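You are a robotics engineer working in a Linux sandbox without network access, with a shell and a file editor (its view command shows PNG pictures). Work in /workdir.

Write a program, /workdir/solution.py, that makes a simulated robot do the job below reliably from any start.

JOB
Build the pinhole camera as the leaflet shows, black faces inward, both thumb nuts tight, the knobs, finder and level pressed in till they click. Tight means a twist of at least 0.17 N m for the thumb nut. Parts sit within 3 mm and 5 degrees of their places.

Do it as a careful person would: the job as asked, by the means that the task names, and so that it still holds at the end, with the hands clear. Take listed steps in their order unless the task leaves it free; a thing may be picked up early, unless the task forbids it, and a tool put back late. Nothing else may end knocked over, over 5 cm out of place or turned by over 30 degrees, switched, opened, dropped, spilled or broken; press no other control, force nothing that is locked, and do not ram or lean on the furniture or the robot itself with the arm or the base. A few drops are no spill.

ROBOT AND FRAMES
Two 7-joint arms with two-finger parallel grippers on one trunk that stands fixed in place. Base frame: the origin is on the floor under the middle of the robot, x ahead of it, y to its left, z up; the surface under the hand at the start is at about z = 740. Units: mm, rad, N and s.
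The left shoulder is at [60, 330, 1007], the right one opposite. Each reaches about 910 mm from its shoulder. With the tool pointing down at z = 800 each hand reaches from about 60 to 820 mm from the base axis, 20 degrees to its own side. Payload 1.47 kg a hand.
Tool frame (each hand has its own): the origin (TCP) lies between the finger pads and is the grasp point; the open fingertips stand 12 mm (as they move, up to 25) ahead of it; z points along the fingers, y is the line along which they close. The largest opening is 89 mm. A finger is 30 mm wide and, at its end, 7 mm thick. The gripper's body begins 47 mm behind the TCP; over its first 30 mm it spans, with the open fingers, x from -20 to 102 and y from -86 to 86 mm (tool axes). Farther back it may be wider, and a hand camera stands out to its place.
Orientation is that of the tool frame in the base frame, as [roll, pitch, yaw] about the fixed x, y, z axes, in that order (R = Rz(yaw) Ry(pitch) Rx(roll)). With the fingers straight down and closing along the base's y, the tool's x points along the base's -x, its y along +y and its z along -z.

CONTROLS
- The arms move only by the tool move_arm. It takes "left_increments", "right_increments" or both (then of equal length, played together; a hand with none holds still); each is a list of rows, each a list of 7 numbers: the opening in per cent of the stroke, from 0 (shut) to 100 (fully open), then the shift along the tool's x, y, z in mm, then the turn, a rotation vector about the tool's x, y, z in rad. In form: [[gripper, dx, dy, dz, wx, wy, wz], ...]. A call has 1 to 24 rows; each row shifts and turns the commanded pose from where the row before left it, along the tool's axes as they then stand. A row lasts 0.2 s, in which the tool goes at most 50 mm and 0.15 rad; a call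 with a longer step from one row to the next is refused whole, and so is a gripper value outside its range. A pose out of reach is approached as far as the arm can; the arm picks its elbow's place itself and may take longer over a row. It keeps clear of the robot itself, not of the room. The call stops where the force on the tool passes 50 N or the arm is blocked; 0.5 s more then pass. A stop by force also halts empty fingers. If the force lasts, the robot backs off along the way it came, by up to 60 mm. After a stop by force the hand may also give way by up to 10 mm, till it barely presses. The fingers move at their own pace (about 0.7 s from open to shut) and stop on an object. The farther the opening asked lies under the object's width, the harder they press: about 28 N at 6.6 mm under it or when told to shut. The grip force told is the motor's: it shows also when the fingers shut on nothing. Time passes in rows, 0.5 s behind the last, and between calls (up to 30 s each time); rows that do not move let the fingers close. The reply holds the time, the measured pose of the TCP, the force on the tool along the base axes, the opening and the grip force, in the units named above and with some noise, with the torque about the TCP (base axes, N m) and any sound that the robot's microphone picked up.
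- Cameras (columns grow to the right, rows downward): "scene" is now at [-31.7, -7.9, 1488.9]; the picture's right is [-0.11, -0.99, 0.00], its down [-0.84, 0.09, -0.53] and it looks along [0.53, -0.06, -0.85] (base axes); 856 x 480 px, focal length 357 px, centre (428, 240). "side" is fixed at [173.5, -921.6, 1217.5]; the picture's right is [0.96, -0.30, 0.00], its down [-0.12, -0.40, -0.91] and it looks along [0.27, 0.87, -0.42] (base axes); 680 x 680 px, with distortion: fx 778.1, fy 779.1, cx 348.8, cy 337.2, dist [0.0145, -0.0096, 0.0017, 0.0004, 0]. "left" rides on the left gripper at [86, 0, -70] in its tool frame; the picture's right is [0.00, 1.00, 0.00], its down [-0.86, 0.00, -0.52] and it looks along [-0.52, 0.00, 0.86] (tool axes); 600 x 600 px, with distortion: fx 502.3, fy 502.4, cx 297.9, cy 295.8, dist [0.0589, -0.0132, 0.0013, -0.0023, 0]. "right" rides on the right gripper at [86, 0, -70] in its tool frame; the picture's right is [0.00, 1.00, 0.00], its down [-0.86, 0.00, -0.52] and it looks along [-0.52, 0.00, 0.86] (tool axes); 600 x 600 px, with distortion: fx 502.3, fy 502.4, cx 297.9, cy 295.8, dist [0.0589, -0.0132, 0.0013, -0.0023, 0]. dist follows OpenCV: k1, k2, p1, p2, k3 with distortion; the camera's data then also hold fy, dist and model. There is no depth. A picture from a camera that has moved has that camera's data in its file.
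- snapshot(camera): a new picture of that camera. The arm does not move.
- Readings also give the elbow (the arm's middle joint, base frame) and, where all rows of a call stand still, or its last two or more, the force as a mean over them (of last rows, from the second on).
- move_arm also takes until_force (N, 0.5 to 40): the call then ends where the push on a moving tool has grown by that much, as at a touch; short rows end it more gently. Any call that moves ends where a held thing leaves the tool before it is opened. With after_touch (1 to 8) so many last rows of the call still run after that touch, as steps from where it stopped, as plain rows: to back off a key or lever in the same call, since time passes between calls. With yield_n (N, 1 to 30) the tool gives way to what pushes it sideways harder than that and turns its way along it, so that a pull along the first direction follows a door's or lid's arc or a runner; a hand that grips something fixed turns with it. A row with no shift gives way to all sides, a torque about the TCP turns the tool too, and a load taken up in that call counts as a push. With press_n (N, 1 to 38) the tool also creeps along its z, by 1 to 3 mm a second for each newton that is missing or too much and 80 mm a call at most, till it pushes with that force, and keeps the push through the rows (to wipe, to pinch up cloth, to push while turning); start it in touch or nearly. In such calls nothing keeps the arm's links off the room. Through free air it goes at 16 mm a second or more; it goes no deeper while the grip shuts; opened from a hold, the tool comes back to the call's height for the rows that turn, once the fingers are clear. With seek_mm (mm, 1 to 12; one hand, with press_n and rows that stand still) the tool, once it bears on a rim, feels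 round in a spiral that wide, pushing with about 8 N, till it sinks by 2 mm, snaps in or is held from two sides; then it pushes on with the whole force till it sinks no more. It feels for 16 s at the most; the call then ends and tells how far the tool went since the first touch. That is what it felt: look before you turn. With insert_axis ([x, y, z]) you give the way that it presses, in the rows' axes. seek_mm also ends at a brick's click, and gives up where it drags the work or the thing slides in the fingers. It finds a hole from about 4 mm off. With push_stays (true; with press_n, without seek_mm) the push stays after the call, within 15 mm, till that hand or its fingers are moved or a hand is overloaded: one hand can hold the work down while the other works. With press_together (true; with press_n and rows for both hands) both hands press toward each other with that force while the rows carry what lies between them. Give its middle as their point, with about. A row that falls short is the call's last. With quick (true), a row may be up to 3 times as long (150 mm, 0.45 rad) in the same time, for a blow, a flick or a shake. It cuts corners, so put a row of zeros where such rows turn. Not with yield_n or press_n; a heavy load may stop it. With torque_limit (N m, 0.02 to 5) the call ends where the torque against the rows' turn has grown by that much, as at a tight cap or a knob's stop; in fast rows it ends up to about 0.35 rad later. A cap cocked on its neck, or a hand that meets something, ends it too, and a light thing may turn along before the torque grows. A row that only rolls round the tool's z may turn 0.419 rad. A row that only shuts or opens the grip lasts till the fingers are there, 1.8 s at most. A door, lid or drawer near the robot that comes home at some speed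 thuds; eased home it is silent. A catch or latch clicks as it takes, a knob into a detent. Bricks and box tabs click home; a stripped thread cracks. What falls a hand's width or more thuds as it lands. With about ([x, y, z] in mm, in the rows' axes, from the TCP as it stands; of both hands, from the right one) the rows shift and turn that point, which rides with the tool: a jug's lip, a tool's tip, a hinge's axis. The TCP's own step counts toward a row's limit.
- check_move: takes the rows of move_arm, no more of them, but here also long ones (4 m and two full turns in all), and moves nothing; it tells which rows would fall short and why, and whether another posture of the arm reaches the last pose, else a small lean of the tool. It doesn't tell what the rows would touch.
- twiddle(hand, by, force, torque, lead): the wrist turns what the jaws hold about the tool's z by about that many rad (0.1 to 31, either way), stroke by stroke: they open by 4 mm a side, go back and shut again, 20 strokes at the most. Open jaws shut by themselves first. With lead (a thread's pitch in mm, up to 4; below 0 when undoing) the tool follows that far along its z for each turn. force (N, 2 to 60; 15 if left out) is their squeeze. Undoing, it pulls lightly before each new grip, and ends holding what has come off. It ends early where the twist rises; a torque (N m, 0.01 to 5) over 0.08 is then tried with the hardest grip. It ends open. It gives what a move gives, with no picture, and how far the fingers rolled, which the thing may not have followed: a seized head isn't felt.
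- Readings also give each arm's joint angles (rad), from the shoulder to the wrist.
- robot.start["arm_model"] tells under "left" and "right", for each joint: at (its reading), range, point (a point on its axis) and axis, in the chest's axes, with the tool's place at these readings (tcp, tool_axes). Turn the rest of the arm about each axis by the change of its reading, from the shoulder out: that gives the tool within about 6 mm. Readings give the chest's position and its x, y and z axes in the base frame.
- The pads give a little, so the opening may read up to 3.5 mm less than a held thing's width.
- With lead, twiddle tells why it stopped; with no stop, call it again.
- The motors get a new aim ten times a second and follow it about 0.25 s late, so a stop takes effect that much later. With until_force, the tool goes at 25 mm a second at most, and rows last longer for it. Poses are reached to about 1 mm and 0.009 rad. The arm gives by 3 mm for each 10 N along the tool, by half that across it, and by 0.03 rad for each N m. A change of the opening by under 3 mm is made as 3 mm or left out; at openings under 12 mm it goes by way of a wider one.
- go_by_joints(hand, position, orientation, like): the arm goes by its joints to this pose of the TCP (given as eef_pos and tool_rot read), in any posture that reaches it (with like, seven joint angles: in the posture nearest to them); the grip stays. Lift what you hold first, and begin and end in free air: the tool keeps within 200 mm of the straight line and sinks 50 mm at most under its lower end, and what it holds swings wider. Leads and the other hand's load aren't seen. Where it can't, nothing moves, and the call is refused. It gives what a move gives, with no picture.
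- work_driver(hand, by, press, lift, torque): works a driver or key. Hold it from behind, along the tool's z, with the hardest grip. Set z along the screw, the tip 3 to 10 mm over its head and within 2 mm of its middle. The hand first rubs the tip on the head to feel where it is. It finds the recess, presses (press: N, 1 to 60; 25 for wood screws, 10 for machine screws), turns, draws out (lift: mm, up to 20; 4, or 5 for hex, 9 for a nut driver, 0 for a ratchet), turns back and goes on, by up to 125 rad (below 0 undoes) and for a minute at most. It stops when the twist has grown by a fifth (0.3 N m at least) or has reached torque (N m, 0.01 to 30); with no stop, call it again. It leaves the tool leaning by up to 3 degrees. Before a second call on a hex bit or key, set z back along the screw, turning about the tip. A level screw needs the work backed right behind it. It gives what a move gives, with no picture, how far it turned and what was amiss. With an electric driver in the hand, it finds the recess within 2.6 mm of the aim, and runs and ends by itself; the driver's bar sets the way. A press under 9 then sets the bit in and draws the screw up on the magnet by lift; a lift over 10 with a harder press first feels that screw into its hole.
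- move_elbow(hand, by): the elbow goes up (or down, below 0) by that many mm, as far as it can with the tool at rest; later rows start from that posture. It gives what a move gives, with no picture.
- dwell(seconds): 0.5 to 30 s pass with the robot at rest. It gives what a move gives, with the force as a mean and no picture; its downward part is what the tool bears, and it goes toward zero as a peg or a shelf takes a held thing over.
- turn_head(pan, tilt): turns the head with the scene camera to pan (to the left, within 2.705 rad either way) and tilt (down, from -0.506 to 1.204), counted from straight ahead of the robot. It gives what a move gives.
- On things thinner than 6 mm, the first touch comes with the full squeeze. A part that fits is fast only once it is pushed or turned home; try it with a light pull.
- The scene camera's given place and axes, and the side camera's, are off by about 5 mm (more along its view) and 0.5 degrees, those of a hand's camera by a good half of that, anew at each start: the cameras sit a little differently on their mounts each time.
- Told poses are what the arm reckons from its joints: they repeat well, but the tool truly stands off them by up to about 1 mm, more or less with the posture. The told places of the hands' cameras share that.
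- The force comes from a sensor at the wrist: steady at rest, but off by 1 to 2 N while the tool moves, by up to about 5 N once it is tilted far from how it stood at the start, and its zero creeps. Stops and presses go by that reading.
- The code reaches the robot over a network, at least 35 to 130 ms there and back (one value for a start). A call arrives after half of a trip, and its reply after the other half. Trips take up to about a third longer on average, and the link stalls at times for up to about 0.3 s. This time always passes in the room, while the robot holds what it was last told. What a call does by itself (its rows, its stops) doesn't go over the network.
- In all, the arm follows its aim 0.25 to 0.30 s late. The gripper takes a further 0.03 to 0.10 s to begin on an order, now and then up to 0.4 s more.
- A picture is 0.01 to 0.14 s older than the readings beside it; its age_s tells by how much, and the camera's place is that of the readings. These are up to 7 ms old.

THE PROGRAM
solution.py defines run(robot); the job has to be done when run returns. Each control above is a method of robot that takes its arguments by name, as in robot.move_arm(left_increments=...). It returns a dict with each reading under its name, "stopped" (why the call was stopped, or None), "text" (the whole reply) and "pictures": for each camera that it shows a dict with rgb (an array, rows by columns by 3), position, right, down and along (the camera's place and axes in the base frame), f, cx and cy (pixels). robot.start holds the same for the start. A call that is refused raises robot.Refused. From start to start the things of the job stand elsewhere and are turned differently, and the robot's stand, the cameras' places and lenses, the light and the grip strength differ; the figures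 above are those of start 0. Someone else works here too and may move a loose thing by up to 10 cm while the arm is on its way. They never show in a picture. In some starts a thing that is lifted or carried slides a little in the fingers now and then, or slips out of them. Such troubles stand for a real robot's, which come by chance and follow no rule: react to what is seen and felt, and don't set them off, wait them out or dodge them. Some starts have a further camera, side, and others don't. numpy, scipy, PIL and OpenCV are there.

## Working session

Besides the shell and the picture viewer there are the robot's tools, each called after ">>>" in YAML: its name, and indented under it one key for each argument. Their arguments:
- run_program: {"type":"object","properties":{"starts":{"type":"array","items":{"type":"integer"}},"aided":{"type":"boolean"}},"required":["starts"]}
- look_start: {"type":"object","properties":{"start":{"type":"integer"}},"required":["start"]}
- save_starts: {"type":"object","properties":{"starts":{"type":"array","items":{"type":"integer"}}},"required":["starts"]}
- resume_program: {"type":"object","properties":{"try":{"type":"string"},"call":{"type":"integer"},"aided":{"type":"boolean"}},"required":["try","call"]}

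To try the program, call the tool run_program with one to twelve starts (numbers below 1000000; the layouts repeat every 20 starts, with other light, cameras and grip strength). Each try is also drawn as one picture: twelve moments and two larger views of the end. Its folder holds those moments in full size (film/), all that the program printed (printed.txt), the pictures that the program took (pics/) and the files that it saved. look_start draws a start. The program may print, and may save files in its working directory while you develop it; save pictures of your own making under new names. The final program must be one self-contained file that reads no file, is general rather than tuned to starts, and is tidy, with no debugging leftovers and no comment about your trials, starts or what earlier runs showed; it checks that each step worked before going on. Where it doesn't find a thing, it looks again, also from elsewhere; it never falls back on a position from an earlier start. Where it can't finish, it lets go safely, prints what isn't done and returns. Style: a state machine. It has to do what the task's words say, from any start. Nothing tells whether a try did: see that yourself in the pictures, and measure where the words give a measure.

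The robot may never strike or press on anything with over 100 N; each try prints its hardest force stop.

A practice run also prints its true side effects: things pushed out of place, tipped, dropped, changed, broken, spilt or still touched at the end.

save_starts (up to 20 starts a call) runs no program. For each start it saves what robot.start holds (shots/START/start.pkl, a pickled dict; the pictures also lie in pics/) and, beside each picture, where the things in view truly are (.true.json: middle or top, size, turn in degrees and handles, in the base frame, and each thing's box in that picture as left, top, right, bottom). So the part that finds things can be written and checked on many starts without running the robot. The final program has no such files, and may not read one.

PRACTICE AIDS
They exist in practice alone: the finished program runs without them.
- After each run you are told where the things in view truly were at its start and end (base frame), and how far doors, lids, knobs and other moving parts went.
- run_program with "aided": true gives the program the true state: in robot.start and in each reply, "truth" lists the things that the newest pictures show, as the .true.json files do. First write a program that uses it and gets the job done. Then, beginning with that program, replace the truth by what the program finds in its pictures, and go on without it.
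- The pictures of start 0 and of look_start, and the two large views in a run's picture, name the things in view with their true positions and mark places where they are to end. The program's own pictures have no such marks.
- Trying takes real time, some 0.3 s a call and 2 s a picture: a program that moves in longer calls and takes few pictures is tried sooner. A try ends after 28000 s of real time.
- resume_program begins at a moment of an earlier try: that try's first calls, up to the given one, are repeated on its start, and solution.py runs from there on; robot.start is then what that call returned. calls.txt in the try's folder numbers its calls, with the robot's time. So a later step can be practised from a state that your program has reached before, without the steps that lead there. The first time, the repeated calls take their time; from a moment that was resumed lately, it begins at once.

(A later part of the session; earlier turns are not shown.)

```bash
cd /workdir/dev; cat p04_view.py p05_find.py
```

```text
# ---------------------------------------------------------------- pictures and edge fitting

LINEAR = ((np.arange(256) / 255) ** 2.2).astype(np.float32)


class View:
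    """One picture with its camera's pose; blinds are (shape, pose) that hide things in it."""

    def __init__(self, picture, mount_error=None):
        self.rgb = np.asarray(picture["rgb"])
        axes = np.column_stack([picture["right"], picture["down"], picture["along"]])
        self.told = pose(picture["position"], Rotation.from_matrix(axes).as_matrix())
        self.T = self.told if mount_error is None else self.told @ mount_error
        self.focal = np.array([picture["f"], picture.get("fy", picture["f"])], float)
        self.centre = np.array([picture["cx"], picture["cy"]], float)
        self.dist = np.asarray(picture.get("dist", np.zeros(5)), float)
        self.size = np.array(self.rgb.shape[1::-1])
        self.blinds = []
        self._tones = None

    @property
    def eye(self):
        return self.T[:3, 3]

    @property
    def tones(self):
        """The picture in linear light, smoothed a little and scaled to a middle of one."""
        if self._tones is None:
            smooth = cv2.GaussianBlur(LINEAR[self.rgb], (0, 0), 0.7)
            self._tones = smooth / max(0.03, np.median(smooth[::8, ::8, 1]))
        return self._tones

    def bend(self, x, y):
        k1, k2, p1, p2, k3 = self.dist
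        r2 = np.minimum(x * x + y * y, 2.0)
        k = 1 + r2 * (k1 + r2 * (k2 + r2 * k3))
        return (x * k + 2 * p1 * x * y + p2 * (r2 + 2 * x * x),
                y * k + p1 * (r2 + 2 * y * y) + 2 * p2 * x * y)

    def project(self, P):
        C = (np.asarray(P, float) - self.eye) @ self.T[:3, :3]
        depth = np.maximum(C[..., 2], 1.0)
        return np.stack(self.bend(C[..., 0] / depth, C[..., 1] / depth), -1) * self.focal + self.centre

    def rays(self, pixels):
        goal = (np.asarray(pixels, float) - self.centre) / self.focal
        q = goal.copy()
        for _ in range(4):
            q += goal - np.stack(self.bend(q[..., 0], q[..., 1]), -1)
        return np.concatenate([q, np.ones_like(q[..., :1])], -1) @ self.T[:3, :3].T

    def on_level(self, pixels, z):
        rays = self.rays(pixels)
        return self.eye + rays * ((z - self.eye[2]) / np.minimum(rays[..., 2], -1e-3))[..., None]

    def within(self, pixels, margin=4):
        return ((pixels >= margin) & (pixels < self.size - margin)).all(-1)

    def sees(self, P, solids=(), grow=0.0):
        """Which points lie in the picture with nothing of solids or the blinds before them."""
        seen = self.within(self.project(P))
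        rays = P - self.eye
        reach = 1 - 0.5 / np.linalg.norm(rays, axis=1)
        for group, margin in ((solids, grow), (self.blinds, 0.0)):
            for shape, T in group:
                eye = (self.eye - T[:3, 3]) @ T[:3, :3]
                seen &= shape.cast(eye, rays @ T[:3, :3], margin - 0.03)[0] > reach
        return seen

    def outline(self, shape, T, others=()):
        """The visible edge samples of a shape at pose T: points and tangents in its frame."""
        P, D = shape.edges(apply(inv(T), self.eye))
        W = apply(T, P)
        seen = self.sees(W, [(shape, T)])
        seen[seen] = self.sees(W[seen], others, 0.4)
        seen &= np.abs((unit(W - self.eye) * (D @ T[:3, :3].T)).sum(1)) < 0.985
        return P[seen], D[seen]

    def normals(self, W, D):
        """Pixels of world points and the unit normals there of edges that run along D."""
        pixels = self.project(W)
        along = unit(self.project(W + 0.2 * D) - pixels)
        return pixels, np.stack([-along[..., 1], along[..., 0]], -1)

    def steps(self, pixels, normals, reach):
        """Colour steps across each edge: the offsets and strengths of the four clearest."""
        s = np.arange(-reach - 2, reach + 3, dtype=np.float32)
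        along = np.stack([normals[:, 1], -normals[:, 0]], -1)
        profile = 0
        for side in (-1.3, 0.0, 1.3):
            at = ((pixels + side * along)[:, None] + s[:, None] * normals[:, None]).astype(np.float32)
            profile = profile + cv2.remap(self.tones, at, None, cv2.INTER_CUBIC,
                                          borderMode=cv2.BORDER_REPLICATE) / 3
        slope = np.linalg.norm(profile[:, 2:] - profile[:, :-2], axis=2) / 2
        before, here, after = slope[:, :-2], slope[:, 1:-1], slope[:, 2:]
        peak = (here >= before) & (here > after)
        offset = s[2:-2] + 0.5 * (before - after) / np.minimum(before - 2 * here + after, -1e-6)
        strength = np.where(peak, 50 * here / (np.abs(profile[:, 2:-2].mean(2)) + 0.06) ** 0.7, 0)
        best = np.argsort(-strength, 1)[:, :4]
        return np.take_along_axis(offset, best, 1), np.take_along_axis(strength, best, 1)


class Track:
    """A shape's edge samples in one view, with the steps found near them."""

    def __init__(self, view, shape, T, others, reach):
        self.view = view
        self.P, D = view.outline(shape, T, others)
        if len(self.P):
            self.pixels, self.normals = view.normals(apply(T, self.P), D @ T[:3, :3].T)
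            self.offsets, self.strengths = view.steps(self.pixels, self.normals, reach)

    def match(self, T, width):
        """World points, misses in pixels, weights, and how a miss grows with a point's shift."""
        view, W = self.view, apply(T, self.P)
        moved = ((view.project(W) - self.pixels) * self.normals).sum(1)
        misses = moved[:, None] - self.offsets
        clear = np.clip((self.strengths - EDGE_NOISE) / (2 * EDGE_NOISE), 0, 1)
        clear = clear * np.sqrt(self.strengths / (self.strengths.max(1, keepdims=True) + 1e-6))
        weights = clear / (1 + (misses / width) ** 2) ** 2
        pick = (np.arange(len(W)), weights.argmax(1))
        C = (W - view.eye) @ view.T[:3, :3]
        g = self.normals * view.focal / C[:, 2:]
        g = np.column_stack([g, -(g * C[:, :2]).sum(1) / C[:, 2]]) @ view.T[:3, :3].T
        return W, misses[pick], weights[pick], g


EDGE_NOISE = 2.2
COARSE, FINE = (12, 7, 4, 3), (5, 3)


def twist(step, frame, about):
    """The world motion for a step (shift, turn) along the axes of frame about a point."""
    R = rot(frame @ step[3:])
    return pose(about - R @ about + frame @ step[:3], R)


def fit(shape, T, views, freedom, frame=np.eye(3), about=None, others=(), reaches=FINE):
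    """Fits a shape's pose to the edges in views.

    freedom holds the spreads allowed for shifts along and turns about the axes of frame.
    Returns the pose, the share of its edges that the pictures bear out, and their number.
    """
    about = apply(T, shape.middle) if about is None else about
    stiffness = 1 / np.maximum(np.asarray(freedom, float), 1e-6) ** 2
    start, total, tracks = T, np.zeros(6), []
    for reach in reaches:
        tracks = [t for t in (Track(v, shape, T, others, reach) for v in views) if len(t.P)]
        if not tracks:
            return start, 0.0, 0
        for width in (0.7 * reach, 0.45 * reach, 0.3 * reach):
            H, b = np.diag(stiffness), stiffness * total
            for track in tracks:
                W, miss, weight, g = track.match(T, width)
                J = np.hstack([g @ frame, cross(W - about - frame @ total[:3], g) @ frame])
                weight = weight / (0.5 * width) ** 2 / 3
                H, b = H + (J.T * weight) @ J, b + J.T @ (weight * miss)
            total = total - np.linalg.solve(H, b)
            T = twist(total, frame, about) @ start
    weights = np.concatenate([t.match(T, 1.5)[2] for t in tracks])
    return T, float(weights.mean()), len(weights)


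def calibrate(shape, T, views, offsets):
    """Fits how a hand's camera sits on its mount to views of a thing that stands on the table.

    offsets are the shifts of the camera that lay the thing roughly on its picture in each view.
    Returns the camera's pose in its told frame, the thing's pose and the share of edges borne out.
    """
    spreads = [3] * 3 + [0.006] * 3 + [10, 10, 0.7, 0.002, 0.002, 0.06] + [0.4] * 3 * len(views)
    stiffness = 1 / np.array(spreads) ** 2
    start, about, total = T, T[:3, 3], np.concatenate([np.zeros(12), *offsets])
    for view, offset in zip(views, offsets):
        view.T = pose(offset) @ view.told
    for reach in (9, 7) + FINE:
        tracks = [(k, Track(view, shape, T, (), reach)) for k, view in enumerate(views)]
        tracks = [(k, track) for k, track in tracks if len(track.P)]
        for width in (0.7 * reach, 0.45 * reach, 0.3 * reach):
            H, b = np.diag(stiffness), stiffness * total
            for k, track in tracks:
                W, miss, weight, g = track.match(T, width)
                R, J = track.view.T[:3, :3], np.zeros((len(W), len(spreads)))
                J[:, :6] = -np.hstack([g @ R, cross(W - track.view.eye, g) @ R])
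                J[:, 6:12] = np.hstack([g, cross(W - about, g)])
                J[:, 12 + 3 * k:15 + 3 * k] = -g
                weight = weight / (0.5 * width) ** 2 / 3
                H, b = H + (J.T * weight) @ J, b + J.T @ (weight * miss)
            total = total - np.linalg.solve(H, b)
            error, T = pose(total[:3], rot(total[3:6])), twist(total[6:12], np.eye(3), about) @ start
            for view, offset in zip(views, total[12:].reshape(-1, 3)):
                view.T = pose(offset) @ view.told @ error
    return error, T, float(np.mean([t.match(T, 1.5)[2].mean() for _, t in tracks] or 0.0))


# ---------------------------------------------------------------- finding things by colour

#COLOURS
LEVELS, STRAY, VOID = 64, 0.4, -1


def hues(linear, mat):
    """Log ratios of red and blue to green, and log brightness, all against the mat's colour."""
    logs = np.log(linear / mat + 0.05)
    return np.stack([logs[..., 0] - logs[..., 1], logs[..., 2] - logs[..., 1], logs[..., 1]], -1)


def mat_colour(rgb):
    pixels = LINEAR[rgb[::4, ::4]].reshape(-1, 3)
    r, g, b = pixels.T
    green = (g > 1.25 * r) & (g > 1.05 * b) & (g > 0.02)
    return np.median(pixels[green], 0) if green.sum() > 200 else np.array([0.10, 0.17, 0.11])


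class Reading:
    """A view read by its colours, against a backdrop of the table and the things already known."""

    def __init__(self, view, table=None, solids=()):
        self.view = view
        r, g, b = (view.rgb.astype(np.int32) * LEVELS >> 8).transpose(2, 0, 1)
        cells = (r * LEVELS + g) * LEVELS + b
        present = np.bincount(cells.ravel(), minlength=LEVELS ** 3) > 0
        self.cells = (np.cumsum(present) - 1).astype(np.uint16)[cells]
        colours = (np.column_stack(np.unravel_index(np.flatnonzero(present), (LEVELS,) * 3)) + 0.5) / LEVELS
        features = hues(colours ** 2.2, mat_colour(view.rgb))[:, None]
        self.odds = np.zeros((len(colours), len(PAINT)), np.float32)
        for name, blobs in COLOURS.items():
            share, middle, spread = np.hsplit(np.array(blobs), (1, 4))
            density = np.exp(-0.5 * (((features - middle) / spread) ** 2).sum(2)) / spread.prod(1)
            self.odds[:, PAINT[name]] = density @ share[:, 0] / STRAY
        rows, columns = np.mgrid[0:view.size[1]:2, 0:view.size[0]:2]
        self.rays = view.rays(np.stack([columns, rows], -1)).astype(np.float32)
        self.depth = (TABLE - view.eye[2]) / np.minimum(self.rays[..., 2], -1e-3)
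        self.ground = (view.eye[:2] + self.rays[..., :2] * self.depth[..., None]).astype(np.float32)
        self.paint = np.zeros(self.depth.shape, np.int8)
        for shape, T in view.blinds:
            self.cover(shape, T, VOID)
        if table is not None:
            self.keep_to(table)
        for shape, T in solids:
            self.cover(shape, T)

    def keep_to(self, table):
        self.paint[(self.paint == PAINT["mat"]) & (margin_in(table, self.ground) < 0)] = VOID

    def cover(self, shape, T, paint=None, grow=0.0):
        """Adds a solid to the backdrop."""
        corners = apply(T, list(itertools.product(*zip(shape.lo - grow, shape.hi + grow))))
        pixels = np.clip(self.view.project(corners) / 2, -4, 1e4)
        (u0, v0), (u1, v1) = np.maximum(pixels.min(0) - 3, 0).astype(int), pixels.max(0).astype(int) + 5
        for top in range(v0, min(v1, len(self.rays)), 40):
            window = np.s_[top:min(top + 40, v1), u0:u1]
            rays = self.rays[window]
            if rays.size:
                far, paints = shape.cast(apply(inv(T), self.view.eye), rays.reshape(-1, 3) @ T[:3, :3], grow)
                far, paints = far.reshape(rays.shape[:2]), paints.reshape(rays.shape[:2])
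                nearer = far < self.depth[window]
                self.depth[window][nearer] = far[nearer]
                self.paint[window][nearer] = paints[nearer] if paint is None else paint

    def _gain(self, cells, paint, behind):
        own, other = self.odds[cells, paint], self.odds[cells, behind]
        return (own - other - 0.5) / (own + other + 1)

    def gains(self, paints):
        """At half size, how much better than the backdrop one of paints explains each pixel."""
        gain = np.max([self._gain(self.cells[::2, ::2], paint, self.paint) for paint in paints], 0)
        return np.where(self.paint == VOID, 0, gain).astype(np.float32)

    def unexplained(self):
        return (self.odds[self.cells[::2, ::2], self.paint] < 0.3) & (self.paint == PAINT["mat"])

    def score(self, shape, poses, thin=1, swell=1.0):
        """For each pose of a shape: the gain summed over its picture, and that picture's area."""
        view = self.view
        P, N, paints = (column[::thin] for column in shape.skin)
        P = shape.middle + swell * (P - shape.middle)
        local = inv(view.T) @ poses
        C = (local[:, :3, :3] @ P.T + local[:, :3, 3:]).astype(np.float32)
        eyes = -(local[:, :3, 3:].transpose(0, 2, 1) @ local[:, :3, :3])[:, 0]
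        facing = (eyes @ N.T - (N * P).sum(1)) * thin * swell ** 2
        owner, point = np.nonzero((facing > 0) & (C[:, 2] > 20))
        x, y, z = C[owner, :, point].T
        pixels = np.rint(np.stack(view.bend(x / z, y / z), -1) * view.focal + view.centre).astype(int)
        inside = view.within(pixels, 0)
        u, v = np.clip(pixels, 0, view.size - 1).T
        behind = self.paint[v // 2, u // 2]
        counts = inside & (behind != VOID) & (behind != paints[point]) & (z < self.depth[v // 2, u // 2] + 6)
        area = counts * facing[owner, point] * view.focal.prod() / z ** 3
        gain = self._gain(self.cells[v, u], paints[point], behind)
        return np.array([np.bincount(owner, weights, len(poses)) for weights in (gain * area, area)])


def margin_in(outline, points):
    """How far inside a convex outline points lie."""
    sides = unit(np.roll(outline, -1, 0) - outline)
    inward = np.column_stack([-sides[:, 1], sides[:, 0]]).astype(np.float32)
    return (points @ inward.T - (outline * inward).sum(1).astype(np.float32)).min(-1)


def table_outline(readings):
    """The convex outline of the mat that the readings show."""
    points = []
    for reading in readings:
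        mat = (reading.odds[reading.cells[::2, ::2], PAINT["mat"]] > 20) & (reading.paint != VOID)
        mat = cv2.morphologyEx(mat.astype(np.uint8), cv2.MORPH_OPEN, np.ones((5, 5), np.uint8))
        points.append(reading.ground[(mat > 0) & (np.abs(reading.ground) < 1500).all(2)])
    hull = cv2.convexHull(np.vstack(points))
    return cv2.approxPolyDP(hull, 6, True)[:, 0].astype(float)


def seeds(kind, readings, count):
    """The likeliest places for a kind's middle, by its tints."""
    found = []
    size = np.sort(kind.shape.hi - kind.shape.lo)
    level = TABLE + kind.shape.lowest(kind.rests[0]) + kind.rests[0][2] @ kind.shape.middle
    for reading in readings:
        scale = reading.view.focal[0] / 2 / np.median(reading.depth)
        sigma = max(0.8, 0.2 * math.sqrt(size[1] * size[2]) * scale)
        small = min(1.0, 3 / sigma)
        gain = cv2.resize(np.maximum(reading.gains(kind.tints), -0.15), None, fx=small, fy=small,
                          interpolation=cv2.INTER_AREA)
        gain = cv2.GaussianBlur(gain, (0, 0), sigma * small)
        wide = int(3 * sigma * small) | 1
        rows, columns = np.nonzero((gain >= cv2.dilate(gain, np.ones((wide, wide), np.uint8))) & (gain > 0.04))
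        places = reading.view.on_level((np.column_stack([columns, rows]) + 0.5) * 2 / small - 1, level)
        found += zip(gain[rows, columns], places)
    chosen = []
    for _, place in sorted(found, key=lambda item: -item[0]):
        if len(chosen) < count and all(norm(place - other) > 0.7 * size[1] for other in chosen):
            chosen.append(place)
    return chosen


def total_score(shape, poses, readings, thin=1, swell=1.0):
    return sum(reading.score(shape, np.asarray(poses), thin, swell) for reading in readings)


def nudge(shape, T, reading, span=16.0, count=17):
    """The shift across the line of sight that lays a shape best on its colours."""
    steps = np.linspace(-span, span, count)
    grid = np.array(list(itertools.product(steps, steps))) @ reading.view.T[:3, :2].T
    return grid[reading.score(shape, np.array([pose(d) @ T for d in grid]))[0].argmax()]


def search(kind, readings, place, floor, keep):
    """The poses at rest about a place that explain the colours best, each with its oddness."""
    shape, turns, states, odd = kind.shape, [], [], []
    for number, rest in enumerate(kind.rests):
        on_end = abs(rest[2, 2]) > 0.99
        count = 1 if kind.spin == 0 and on_end else 16
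        for k in range(count // 2 if kind.spin == 2 and on_end else count):
            turns.append(pose((0, 0, shape.lowest(rest) + rest[2] @ shape.middle), rest) @ pose(-shape.middle))
            states.append((place[0], place[1], 2 * math.pi * k / count))
            odd.append(number >= kind.usual)
    turns, states, odd = np.array(turns), np.array(states), np.array(odd)

    def poses(states, turns):
        T = np.tile(np.eye(4), states.shape[:-1] + (1, 1))
        T[..., 0, 0] = T[..., 1, 1] = np.cos(states[..., 2])
        T[..., 1, 0], T[..., 0, 1] = np.sin(states[..., 2]), -np.sin(states[..., 2])
        T[..., :2, 3], T[..., 2, 3] = states[..., :2], floor(states[..., :2])
        return T @ turns

    moves = np.vstack([np.zeros(3), np.eye(3), -np.eye(3)]) * (0.22 * shape.radius, 0.22 * shape.radius, 0.25)
    for sweep in range(14):
        trials = states[:, None] + moves * 0.79 ** sweep
        gain = total_score(shape, poses(trials, turns[:, None]).reshape(-1, 4, 4), readings,
                           5 if sweep < 4 else 3 if sweep < 9 else 1)[0].reshape(len(states), -1)
        states, gain = trials[np.arange(len(states)), gain.argmax(1)], gain.max(1)
        chosen = []
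        for k in np.argsort(0.15 * odd * np.abs(gain) - gain):
            twins = [j for j in chosen if abs(wrap(states[k, 2] - states[j, 2])) < 0.15]
            if not any((turns[k] == turns[j]).all() for j in twins):
                chosen.append(k)
        chosen = chosen[:max(keep, int(len(states) * 0.75))]
        states, turns, odd = states[chosen], turns[chosen], odd[chosen]
    return list(zip(poses(states, turns), odd))[:keep]


class Find:
    """A pose for a kind, refined on the edges, with how well the pictures bear it out."""

    def __init__(self, kind, T, readings, others=(), odd=False):
        shape, views = kind.shape, [reading.view for reading in readings]
        lean = kind.leans if abs(T[2, 2]) < 0.99 else 0.004
        loose = max(3.0, 0.05 * shape.radius)
        self.kind, self.odd = kind, odd
        self.T, self.support, self.samples = fit(
            shape, T, views, (loose, loose, 0.02 + 4 * lean, lean, lean, 2 * loose / shape.radius),
            others=near_to(others, shape, T), reaches=COARSE if loose > 4 else COARSE[1:])
        self.middle = apply(self.T, shape.middle)
        self.gain, self.area = total_score(shape, [self.T], readings)[:, 0]
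        gain, area = total_score(shape, [self.T], readings, swell=1.35)[:, 0]
        self.purity = self.gain / max(self.area, 30)
        self.halo = (gain - self.gain) / max(area - self.area, 30)
        self.merit = self.purity + self.support - 0.6 * max(self.halo + 0.4, 0)


def near_to(solids, shape, T, within=90.0):
    middle = apply(T, shape.middle)
    return [(other, U) for other, U in solids
            if other.distance(apply(inv(U), middle)[None])[0] < shape.radius + within]


def best_of(finds):
    """Of several readings of one thing, that which explains most."""
    most = max(find.area for find in finds) + 1
    return max(finds, key=lambda find: find.gain / most + 1.5 * find.support - 0.1 * find.odd)


def clutter_in(reading):
    """Round stand-ins for the large things in a picture that nothing known explains."""
    cell, corner = 4.0, np.array([0.0, -1000.0])
    rows, columns = np.mgrid[0:300, 0:500]
    ground = np.dstack([corner[0] + cell * rows, corner[1] + cell * columns, np.full(rows.shape, TABLE)])
    seen = cv2.remap(reading.unexplained().astype(np.uint8),
                     (reading.view.project(ground) / 2).astype(np.float32), None, cv2.INTER_NEAREST)
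    large = cv2.morphologyEx(seen, cv2.MORPH_OPEN, cv2.getStructuringElement(cv2.MORPH_ELLIPSE, (11, 11)))
    for outline in cv2.findContours(large, cv2.RETR_EXTERNAL, cv2.CHAIN_APPROX_SIMPLE)[0]:
        (column, row), radius = cv2.minEnclosingCircle(outline)
        yield corner + cell * np.array([row, column]), cell * radius
```

```bash
cd /workdir/dev; cat p06_arm.py p07_route.py p08_bench.py
```

```text
# ---------------------------------------------------------------- arms

STROKE = 88.8
DOWN = np.diag([-1.0, 1.0, -1.0])


def tip_at(gap):
    """How far the fingertips stand ahead of the TCP at an opening."""
    lean = (35.465 - (STROKE - gap) / 2) / 55
    return 55 * math.sqrt(1 - lean * lean) - 30.04


@functools.lru_cache(maxsize=64)
def hand_balls(gap):
    """The hand at an opening as balls in the tool frame: middles and radii."""
    balls = []
    for back, side in itertools.product((0, 2.5, 5, 8, 12, 16, 21, 27, 34, 42), BOTH):
        wide = min(16.0, 12 + 0.8 * back)
        thick = float(np.interp(back, (0, 12, 20, 45), (7, 8.5, 15, 26)))
        rim = [(x, y) for x in np.linspace(-wide, wide, 9) for y in (0, thick)]
        rim += [(k * wide, y * thick) for k in BOTH for y in (0.33, 0.67)]
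        balls += [(x, side * (gap / 2 + y), tip_at(gap) - back, 0) for x, y in rim]
    balls += [(0, y * (gap / 2 + 24), -66, 20) for y in np.linspace(-1, 1, 7)]
    balls += [(0, k * (gap / 2 + 22), tip_at(gap) - 58, 18) for k in BOTH]
    balls += [(84, k * 10, -70, 22) for k in BOTH] + [(0, k * 20, -105, 42) for k in BOTH]
    balls += [(55, 0, -100, 24), (0, 0, -150, 46), (0, 0, -200, 50), (0, 0, -245, 55)]
    balls = np.array(balls)
    return balls[:, :3], balls[:, 3]


@functools.lru_cache(maxsize=64)
def finger_shape(gap):
    """What the fingers hide from the hand's own camera."""
    tip = tip_at(gap) + 1.2
    layers = ((0, 14, 8.5), (14, 40, 17), (40, 70, 42))
    return Shape([box(35, (k * (gap / 2 - 1.6), k * (gap / 2 + thick)), (tip - far, tip - near), "black")
                  for k in BOTH for near, far, thick in layers], step=50)


def between(A, B, count):
    """Poses at even steps from A, which is left out, to B."""
    swing = rotvec(A[:3, :3].T @ B[:3, :3])
    return [pose(A[:3, 3] + t * (B[:3, 3] - A[:3, 3]), A[:3, :3] @ rot(t * swing))
            for t in np.arange(1, count + 1) / count]


def raised(T, by):
    return shift(z=by) @ T


class Chain:
    """An arm's kinematics, from the robot's own model of its joints."""

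    def __init__(self, model, chest):
        self.at, self.limits = np.array(model["at"]), np.array(model["range"])
        self.points = apply(chest, model["point"])
        self.axes = unit(np.array(model["axis"]) @ chest[:3, :3].T)
        self.tool = chest @ pose(model["tcp"], Rotation.from_matrix(
            np.array(model["tool_axes"]).T).as_matrix())
        self.skews = np.array([cross(axis, np.eye(3)).T for axis in self.axes])

    def forward(self, Q):
        """For rows of joint angles: the tool's poses, and each joint's point and axis."""
        T = np.tile(np.eye(4), (len(Q), 1, 1))
        step, points, axes = T.copy(), [], []
        for point, axis, K, angle in zip(self.points, self.axes, self.skews, (Q - self.at).T):
            points.append(T[:, :3, :3] @ point + T[:, :3, 3])
            axes.append(T[:, :3, :3] @ axis)
            angle = angle[:, None, None]
            step[:, :3, :3] = np.eye(3) + np.sin(angle) * K + (1 - np.cos(angle)) * (K @ K)
            step[:, :3, 3] = point - step[:, :3, :3] @ point
            T = T @ step
        return T @ self.tool, np.stack(points, 1), np.stack(axes, 1)

    def room(self, Q):
        return np.minimum(Q - self.limits[:, 0], self.limits[:, 1] - Q)

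    def solve(self, goals, seed):
        """Joint angles for each goal and how awkward they are (inf where it isn't reached)."""
        goals = np.asarray(goals)
        Q = np.tile(seed, (len(goals), 1))
        for _ in range(24):
            T, points, axes = self.forward(Q)
            z = T[:, :3, 2]
            miss = np.hstack([(goals[:, :3, 3] - T[:, :3, 3]) / 300, goals[:, :3, 2] - z])
            ease = np.clip(self.room(Q) / 0.3, 0.15, 1)
            J = ease[..., None] * np.concatenate([cross(axes, T[:, None, :3, 3] - points) / 300,
                                                  cross(axes, z[:, None])], 2)
            step = ease * (J @ np.linalg.solve(J.transpose(0, 2, 1) @ J + 5e-4 * np.eye(6),
                                               miss[..., None]))[..., 0]
            step /= np.maximum(np.abs(step).max(1, keepdims=True) / 0.25, 1)
            Q = np.clip(Q + step, self.limits[:, 0] + 0.03, self.limits[:, 1] - 0.03)
        T, _, axes = self.forward(Q)
        x, goal_x = T[:, :3, 0], goals[:, :3, 0]
        Q[:, 6] = wrap(Q[:, 6] + np.arctan2((cross(x, goal_x) * axes[:, 6]).sum(1), (x * goal_x).sum(1)))
        room = self.room(Q)
        elbow = np.linalg.norm(points[:, 5] - points[:, 0], axis=1)
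        strain = (6 * np.maximum(0.5 - room[:, 6], 0) + 6 * np.maximum(0.45 - Q[:, 5], 0)
                  + 0.05 * np.maximum(elbow - 615, 0) + 2 * np.maximum(np.abs(Q[:, 4]) - 1.3, 0))
        reached = (np.abs(miss).max(1) < 2e-3) & (room[:, 6] > 0.08)
        return Q, np.where(reached, strain, np.inf)

    def forearm(self, q):
        """Balls along the wrist and the forearm."""
        points = self.forward(q[None])[1][0]
        share = np.linspace(0, 0.8, 5)[:, None]
        return points[5] + share * (points[3] - points[5]), np.full(5, 58.0)


class Arm:
    """One arm with its hand and camera.

    T is the measured pose, corrected by bias, and aim the commanded one. load is the shape in the
    fingers with its pose in the tool frame.
    """

    def __init__(self, rig, hand):
        start = rig.robot.start
        self.rig, self.hand, self.side = rig, hand, 1 if hand == "left" else -1
        chest = pose(start["chest position"], np.array(start["chest axes"]).T)
        self.chain = Chain(start["arm_model"][hand], chest)
        self.bias, self.mount_error = np.eye(4), np.eye(4)
        self.read(start)
        self.aim, self.grip, self.load, self.parked = self.T, 100.0, None, False
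        self.mount = inv(self.T) @ View(start["pictures"][hand]).told

    def read(self, reply):
        def reading(name):
            return np.array(reply[f"{self.hand}_{name}"], float)

        self.T = self.bias @ pose(reading("eef_pos"), Rotation.from_euler("xyz", reading("tool_rot")).as_matrix())
        self.q, self.force = reading("joint angles"), reading("ft_force")
        self.gap = float(reading("finger_gap"))

    def rows(self, path, stride, swing):
        rows, here = [], self.aim
        for goal in path:
            far, angle = apart(here, goal)
            for T in between(here, goal, math.ceil(max(far / stride, angle / swing) - 1e-4)):
                step, here = inv(here) @ T, T
                rows.append([self.grip, *step[:3, 3].tolist(), *rotvec(step).tolist()])
        return rows

    def call(self, name, **arguments):
        """Runs a control that leaves the commanded pose about where the tool ends."""
        reply, self.parked = self.rig.call(name, **arguments), False
        turned = apart(self.aim, self.T)[1] > 0.015
        self.aim = self.T if turned else pose(self.T[:3, 3], self.aim[:3, :3])
        return reply

    def play(self, rows, **options):
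        return self.call("move_arm", **{self.hand + "_increments": rows}, **options)

    def follow(self, path, stride=46.0, swing=0.145, rest=0, **options):
        """Moves through the poses of path; tells whether it came to the end unstopped."""
        still = [[self.grip] + [0.0] * 6]
        rows = self.rows(path, stride, swing) + still * rest or still
        calls = math.ceil(len(rows) / 24)
        for part in np.array_split(np.array(rows), calls):
            if self.play(part.tolist(), **options)["stopped"]:
                return False
        far, angle = apart(path[-1], self.T)
        if far < 2.5 and angle < 0.02:
            self.aim = path[-1]
        return far < 6 and angle < 0.05

    def reaches(self, path):
        """Asks the robot whether the arm can follow a path from where it is."""
        rows = self.rows(path, 1e3, 2.0) or [[self.grip] + [0.0] * 6]
        try:
            reply = self.rig.robot.check_move(**{self.hand + "_increments": rows})
        except self.rig.robot.Refused:
            return False
        return not any("fall short" in key for key in reply)

    def settle(self, goal, point=(0, 0, 0), within=0.55):
        """Brings the tool to goal, most exactly at a point that is given in the tool frame."""
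        for _ in range(4):
            miss = apply(goal, point) - apply(self.T, point)
            swing = rotvec(goal[:3, :3] @ self.T[:3, :3].T)
            swing = np.where(np.abs(swing) > 0.0058, swing, 0)
            if np.abs(miss).max() < within and not swing.any():
                return
            R = rot(swing)
            miss -= (R - np.eye(3)) @ self.T[:3, :3] @ point
            aim = pose(self.aim[:3, 3] + np.round(miss), R @ self.aim[:3, :3])
            self.follow([aim], stride=10, swing=0.05, rest=1)

    def set_gap(self, gap):
        aim, self.grip = self.aim, min(100.0, max(0.0, 100 * gap / STROKE))
        self.play([[self.grip] + [0.0] * 6])
        self.aim = aim

    def viewpoint(self, target, far, heading, lean=0.0):
        """The tool's pose for the camera to see target. The camera stands out from the hand toward
        heading; with no lean it looks straight down, and with a lean it looks back at the hand's side."""
        camera = pose(target) @ turn(z=heading - QUARTER) @ turn(x=math.pi - lean) @ shift(z=-far)
        return camera @ inv(self.mount)

    def look(self):
        view = View(self.rig.robot.snapshot(camera=self.hand)["pictures"][self.hand])
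        view.told = self.bias @ view.told
        view.T, view.tool = view.told @ self.mount_error, view.told @ inv(self.mount)
        view.blinds = [(finger_shape(round(self.gap)), view.tool)]
        return view

    def balls(self):
        """The hand, as it is about to be opened, and its load as balls in the tool frame."""
        points, radii = hand_balls(round(max(self.gap, self.grip * STROKE / 100)))
        few = (radii > 0) | (np.arange(len(radii)) % 3 == 0)
        held = apply(self.load[1], self.load[0].points[::4]) if self.load else np.zeros((0, 3))
        return np.vstack([points[few], held]), np.concatenate([radii[few], np.zeros(len(held))])


class Rig:
    """The robot, with the newest readings of both arms and what the microphone heard."""

    def __init__(self, robot):
        self.robot, self.heard = robot, ""
        self.arms = [Arm(self, hand) for hand in HANDS]

    def call(self, name, **arguments):
        reply = getattr(self.robot, name)(**arguments)
        for arm in self.arms:
            arm.read(reply)
        self.heard += reply["text"]
        return reply


# ---------------------------------------------------------------- free space

class Obstacles:
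    """Solids (shape, pose), with a box about each for a quick first test."""

    def __init__(self, solids):
        self.solids = list(solids)
        self.middles = np.array([apply(T, shape.middle) for shape, T in self.solids]).reshape(-1, 3)
        self.halves = np.array([np.abs(T[:3, :3]) @ (shape.hi - shape.middle)
                                for shape, T in self.solids]).reshape(-1, 3)

    def room(self, points, radii, enough=20.0):
        """The least room between balls and the solids, counted up to enough."""
        lo, hi = (points - radii[:, None]).min(0) - enough, (points + radii[:, None]).max(0) + enough
        least = enough
        for k in np.flatnonzero(((self.middles + self.halves > lo) & (self.middles - self.halves < hi)).all(1)):
            shape, T = self.solids[k]
            local = (points - T[:3, 3]) @ T[:3, :3]
            x, y, z = (np.abs(local - shape.middle) - (shape.hi - shape.middle)).T
            near = np.maximum(np.maximum(x, y), z) - radii < least
            if near.any():
                least = min(least, float((shape.distance(local[near]) - radii[near]).min()))
        return least


def swept(poses, points, radii):
    """Balls of the tool frame at each of the poses."""
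    return np.vstack([apply(T, points) for T in poses]), np.tile(radii, len(poses))


def is_free(poses, balls, obstacles, margin=14.0):
    points, radii = swept(poses, *balls)
    return (points[:, 2] - radii).min() >= TABLE + margin and obstacles.room(points, radii, margin) >= margin


def cleared(T, balls, obstacles):
    """A pose raised till the hand is well clear of everything."""
    for lift in range(0, 250, 10):
        if is_free([raised(T, lift)], balls, obstacles, 15.0):
            return raised(T, lift)
    return raised(T, 150)


def swing(chain, start, q0, goal):
    """Poses from start to goal that turn the tool as the joints can, and the joints' last angles."""
    Q, strain = chain.solve([goal], q0)
    if not np.isfinite(strain[0]):
        return [], q0
    count = int(max(apart(start, goal)[0] / 70, np.abs(Q[0] - q0).max() / 0.35)) + 1
    shares = np.arange(1, count)[:, None] / count
    turns = chain.forward(q0 + shares * (Q[0] - q0))[0][:, :3, :3]
    places = start[:3, 3] + shares * (goal - start)[:3, 3]
    return [start] + [pose(p, R) for p, R in zip(places, turns)] + [goal], Q[0]


def routes(arm, goal, obstacles):
    """Paths up, across and down to goal that keep clear of obstacles, the lowest first."""
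    balls = arm.balls()
    start, end = (cleared(T, balls, obstacles) for T in (arm.aim, goal))
    straight = swing(arm.chain, start, arm.q, end)[0]
    arch = np.sin(np.linspace(0, math.pi, len(straight)))
    for pull, lift in sorted(itertools.product((0, 120), range(0, 300, 20)), key=sum) if straight else ():
        level = min(start[2, 3], end[2, 3]) + lift
        path = [shift(-pull * share, 0, max(level - T[2, 3], 0)) @ T for share, T in zip(arch, straight)]
        if is_free(path[:1] + [T for A, B in zip(path, path[1:]) for T in between(A, B, 3)], balls, obstacles):
            yield path + [goal]


# ---------------------------------------------------------------- what is on the table

LOOSE = ("front panel", "end block", "film roll", "finder", "level", "thumb nut", "knob")
SMALL = ("finder", "level", "thumb nut", "knob")
FOUND = 0.65


def level(T):
    """A pose set flat on the table."""
    return pose((T[0, 3], T[1, 3], TABLE), rot((0, 0, yaw_of(T))))


def loaded(holder):
    """A holder together with the parts that are always in it."""
    parts = [(KINDS[name].shape, slot) for name, slot in SLOTS[holder.name] if name not in LOOSE]
    return Kind(holder.name, joined([(holder.shape, np.eye(4))] + parts), "pine")


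class Thing:
    def __init__(self, kind, T):
        self.kind, self.T, self.slotted = kind, T, False

    @property
    def solid(self):
        return self.kind.shape, self.T

    @property
    def middle(self):
        return apply(self.T, self.kind.shape.middle)


class Bench:
    """The table, the loose things on it and the camera as far as it is built."""

    def __init__(self):
        self.table, self.things, self.clutter, self.built = None, [], [], []

    @property
    def base(self):
        return self.named("base")[0]

    def build(self, step):
        """Notes that a step is done: from now on its part belongs to the base."""
        self.built.append(step)
        self.rebuild()

    def rebuild(self):
        parts = [(KINDS[STEPS[step][0]].shape, STEPS[step][1]) for step in self.built]
        self.base.kind = Kind("base", joined([(KINDS["base"].shape, np.eye(4))] + parts), "walnut black pine")

    def named(self, *names):
        return [thing for thing in self.things if thing.kind.name in names]

    def solids(self, *without):
        return [thing.solid for thing in self.things if thing not in without] + self.clutter

    def floor(self, places):
        """The height of the table or holder at places (x, y)."""
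        z = np.full(np.shape(places)[:-1], TABLE)
        for holder in self.named(*SLOTS):
            top = holder.kind.shape.hi
            z = z + top[2] * (np.abs((places - holder.T[:2, 3]) @ holder.T[:2, :2]) < top[:2]).all(-1)
        return z

    def read(self, view, *without):
        return Reading(view, self.table, self.solids(*without))

    def finds(self, kind, readings, places, keep=3, without=()):
        """What is found of a kind at places, the best first."""
        found = []
        for place in places:
            near = [r for r in readings if r.view.within(r.view.project(place), -kind.shape.radius)]
            if near:
                found.append(best_of([Find(kind, T, near, self.solids(*without), odd=odd)
                                      for T, odd in search(kind, near, place, self.floor, keep)]))
        distinct = []
        for find in sorted(found, key=lambda find: -find.merit):
            room = np.sort(kind.shape.hi - kind.shape.lo)[1] * 0.7
            if find.merit > FOUND and all(norm(find.middle - other.middle) > room for other in distinct):
                distinct.append(find)
        return distinct

    def add(self, kind, T, readings):
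        self.things.append(Thing(kind, T))
        for reading in readings:
            reading.cover(kind.shape, T, grow=1.0)
        return self.things[-1]

    def missing(self, name):
        wanted = sum(part == name for step, (part, _) in enumerate(STEPS) if step not in self.built)
        return (wanted if KINDS[name].jaws else 1) - len(self.named(name))

    def seek(self, name, readings):
        """Adds the things of a kind that aren't known yet, as far as the readings show them."""
        kind, count = KINDS[name], self.missing(name)
        if count > 0:
            sought = loaded(kind) if name in SLOTS else kind
            for find in self.finds(sought, readings, seeds(kind, readings, count + 3))[:count]:
                thing = self.add(kind, find.T, readings)
                if name in SLOTS:
                    self.unpack(thing, readings)

    def refind(self, thing, views, thorough):
        """Finds a known thing again in close views: as it was, turned about, or somewhere else."""
        kind, others = thing.kind, self.solids(thing)
        readings = [self.read(view, thing) for view in views]
        nudged = pose(nudge(kind.shape, thing.T, readings[-1], 8, 9)) @ thing.T
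        nudged = pose(views[-1].on_level(views[-1].project(apply(nudged, kind.shape.middle)), thing.middle[2])
                      - thing.middle) @ thing.T
        starts = [thing.T, nudged]
        if thorough and kind.spin == 1:
            starts.append(pose(thing.middle) @ turn(z=math.pi) @ pose(-thing.middle) @ nudged)
        finds = [Find(kind, T, readings, others) for T in starts]
        if thorough and not thing.slotted:
            finds += self.finds(kind, readings, [apply(nudged, kind.shape.middle)], 8, (thing,))
        best = best_of(finds)
        if best.merit < FOUND and best.support < 0.6:
            places = [place for place in seeds(kind, readings, 4) if norm(place - thing.middle) < 140]
            best = next(iter(self.finds(kind, readings, places, 6, (thing,))), None)
        return best

    def unpack(self, holder, readings):
        """Adds the parts in a holder's slots."""
        slots = [(KINDS[name], slot) for name, slot in SLOTS[holder.kind.name]]
        holder.T = max((level(holder.T), level(holder.T) @ turn(z=math.pi)), key=lambda T: sum(
            total_score(kind.shape, [T @ slot], readings)[0, 0] for kind, slot in slots))
        for kind, slot in slots:
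            find = Find(kind, holder.T @ slot, readings, [holder.solid])
            if kind.name not in LOOSE or find.purity > -0.3 and find.support > 0.45:
                self.add(kind, holder.T @ slot, readings).slotted = True

    def survey(self, views, head, names):
        """Reads pictures from above, and one from the head, for the kinds named."""
        readings = [Reading(view) for view in views + [head]]
        if self.table is None:
            self.table = table_outline(readings)
        for reading in readings:
            reading.keep_to(self.table)
            for shape, T in self.solids():
                reading.cover(shape, T, grow=1.0)
        close = readings[:-1]
        for name in names:
            if name == SMALL[0] and not self.clutter:
                self.mark_clutter(readings)
            known = len(self.things)
            self.seek(name, readings if name == "leaflet" else close)
            for thing in self.things[known:]:
                readings[-1].cover(*thing.solid, grow=10.0)

    def mark_clutter(self, readings):
        for reading in readings:
            for place, radius in clutter_in(reading):
                if all(shape.distance(apply(inv(T), (*place, TABLE + 5))[None])[0] > 25
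                       for shape, T in self.solids()):
                    shape = Shape([cyl(2 * min(radius, 60), (0, 100), "print")], step=30)
                    self.clutter.append((shape, shift(*place, TABLE)))
        for reading, solid in itertools.product(readings, self.clutter):
            reading.cover(*solid, VOID)
```

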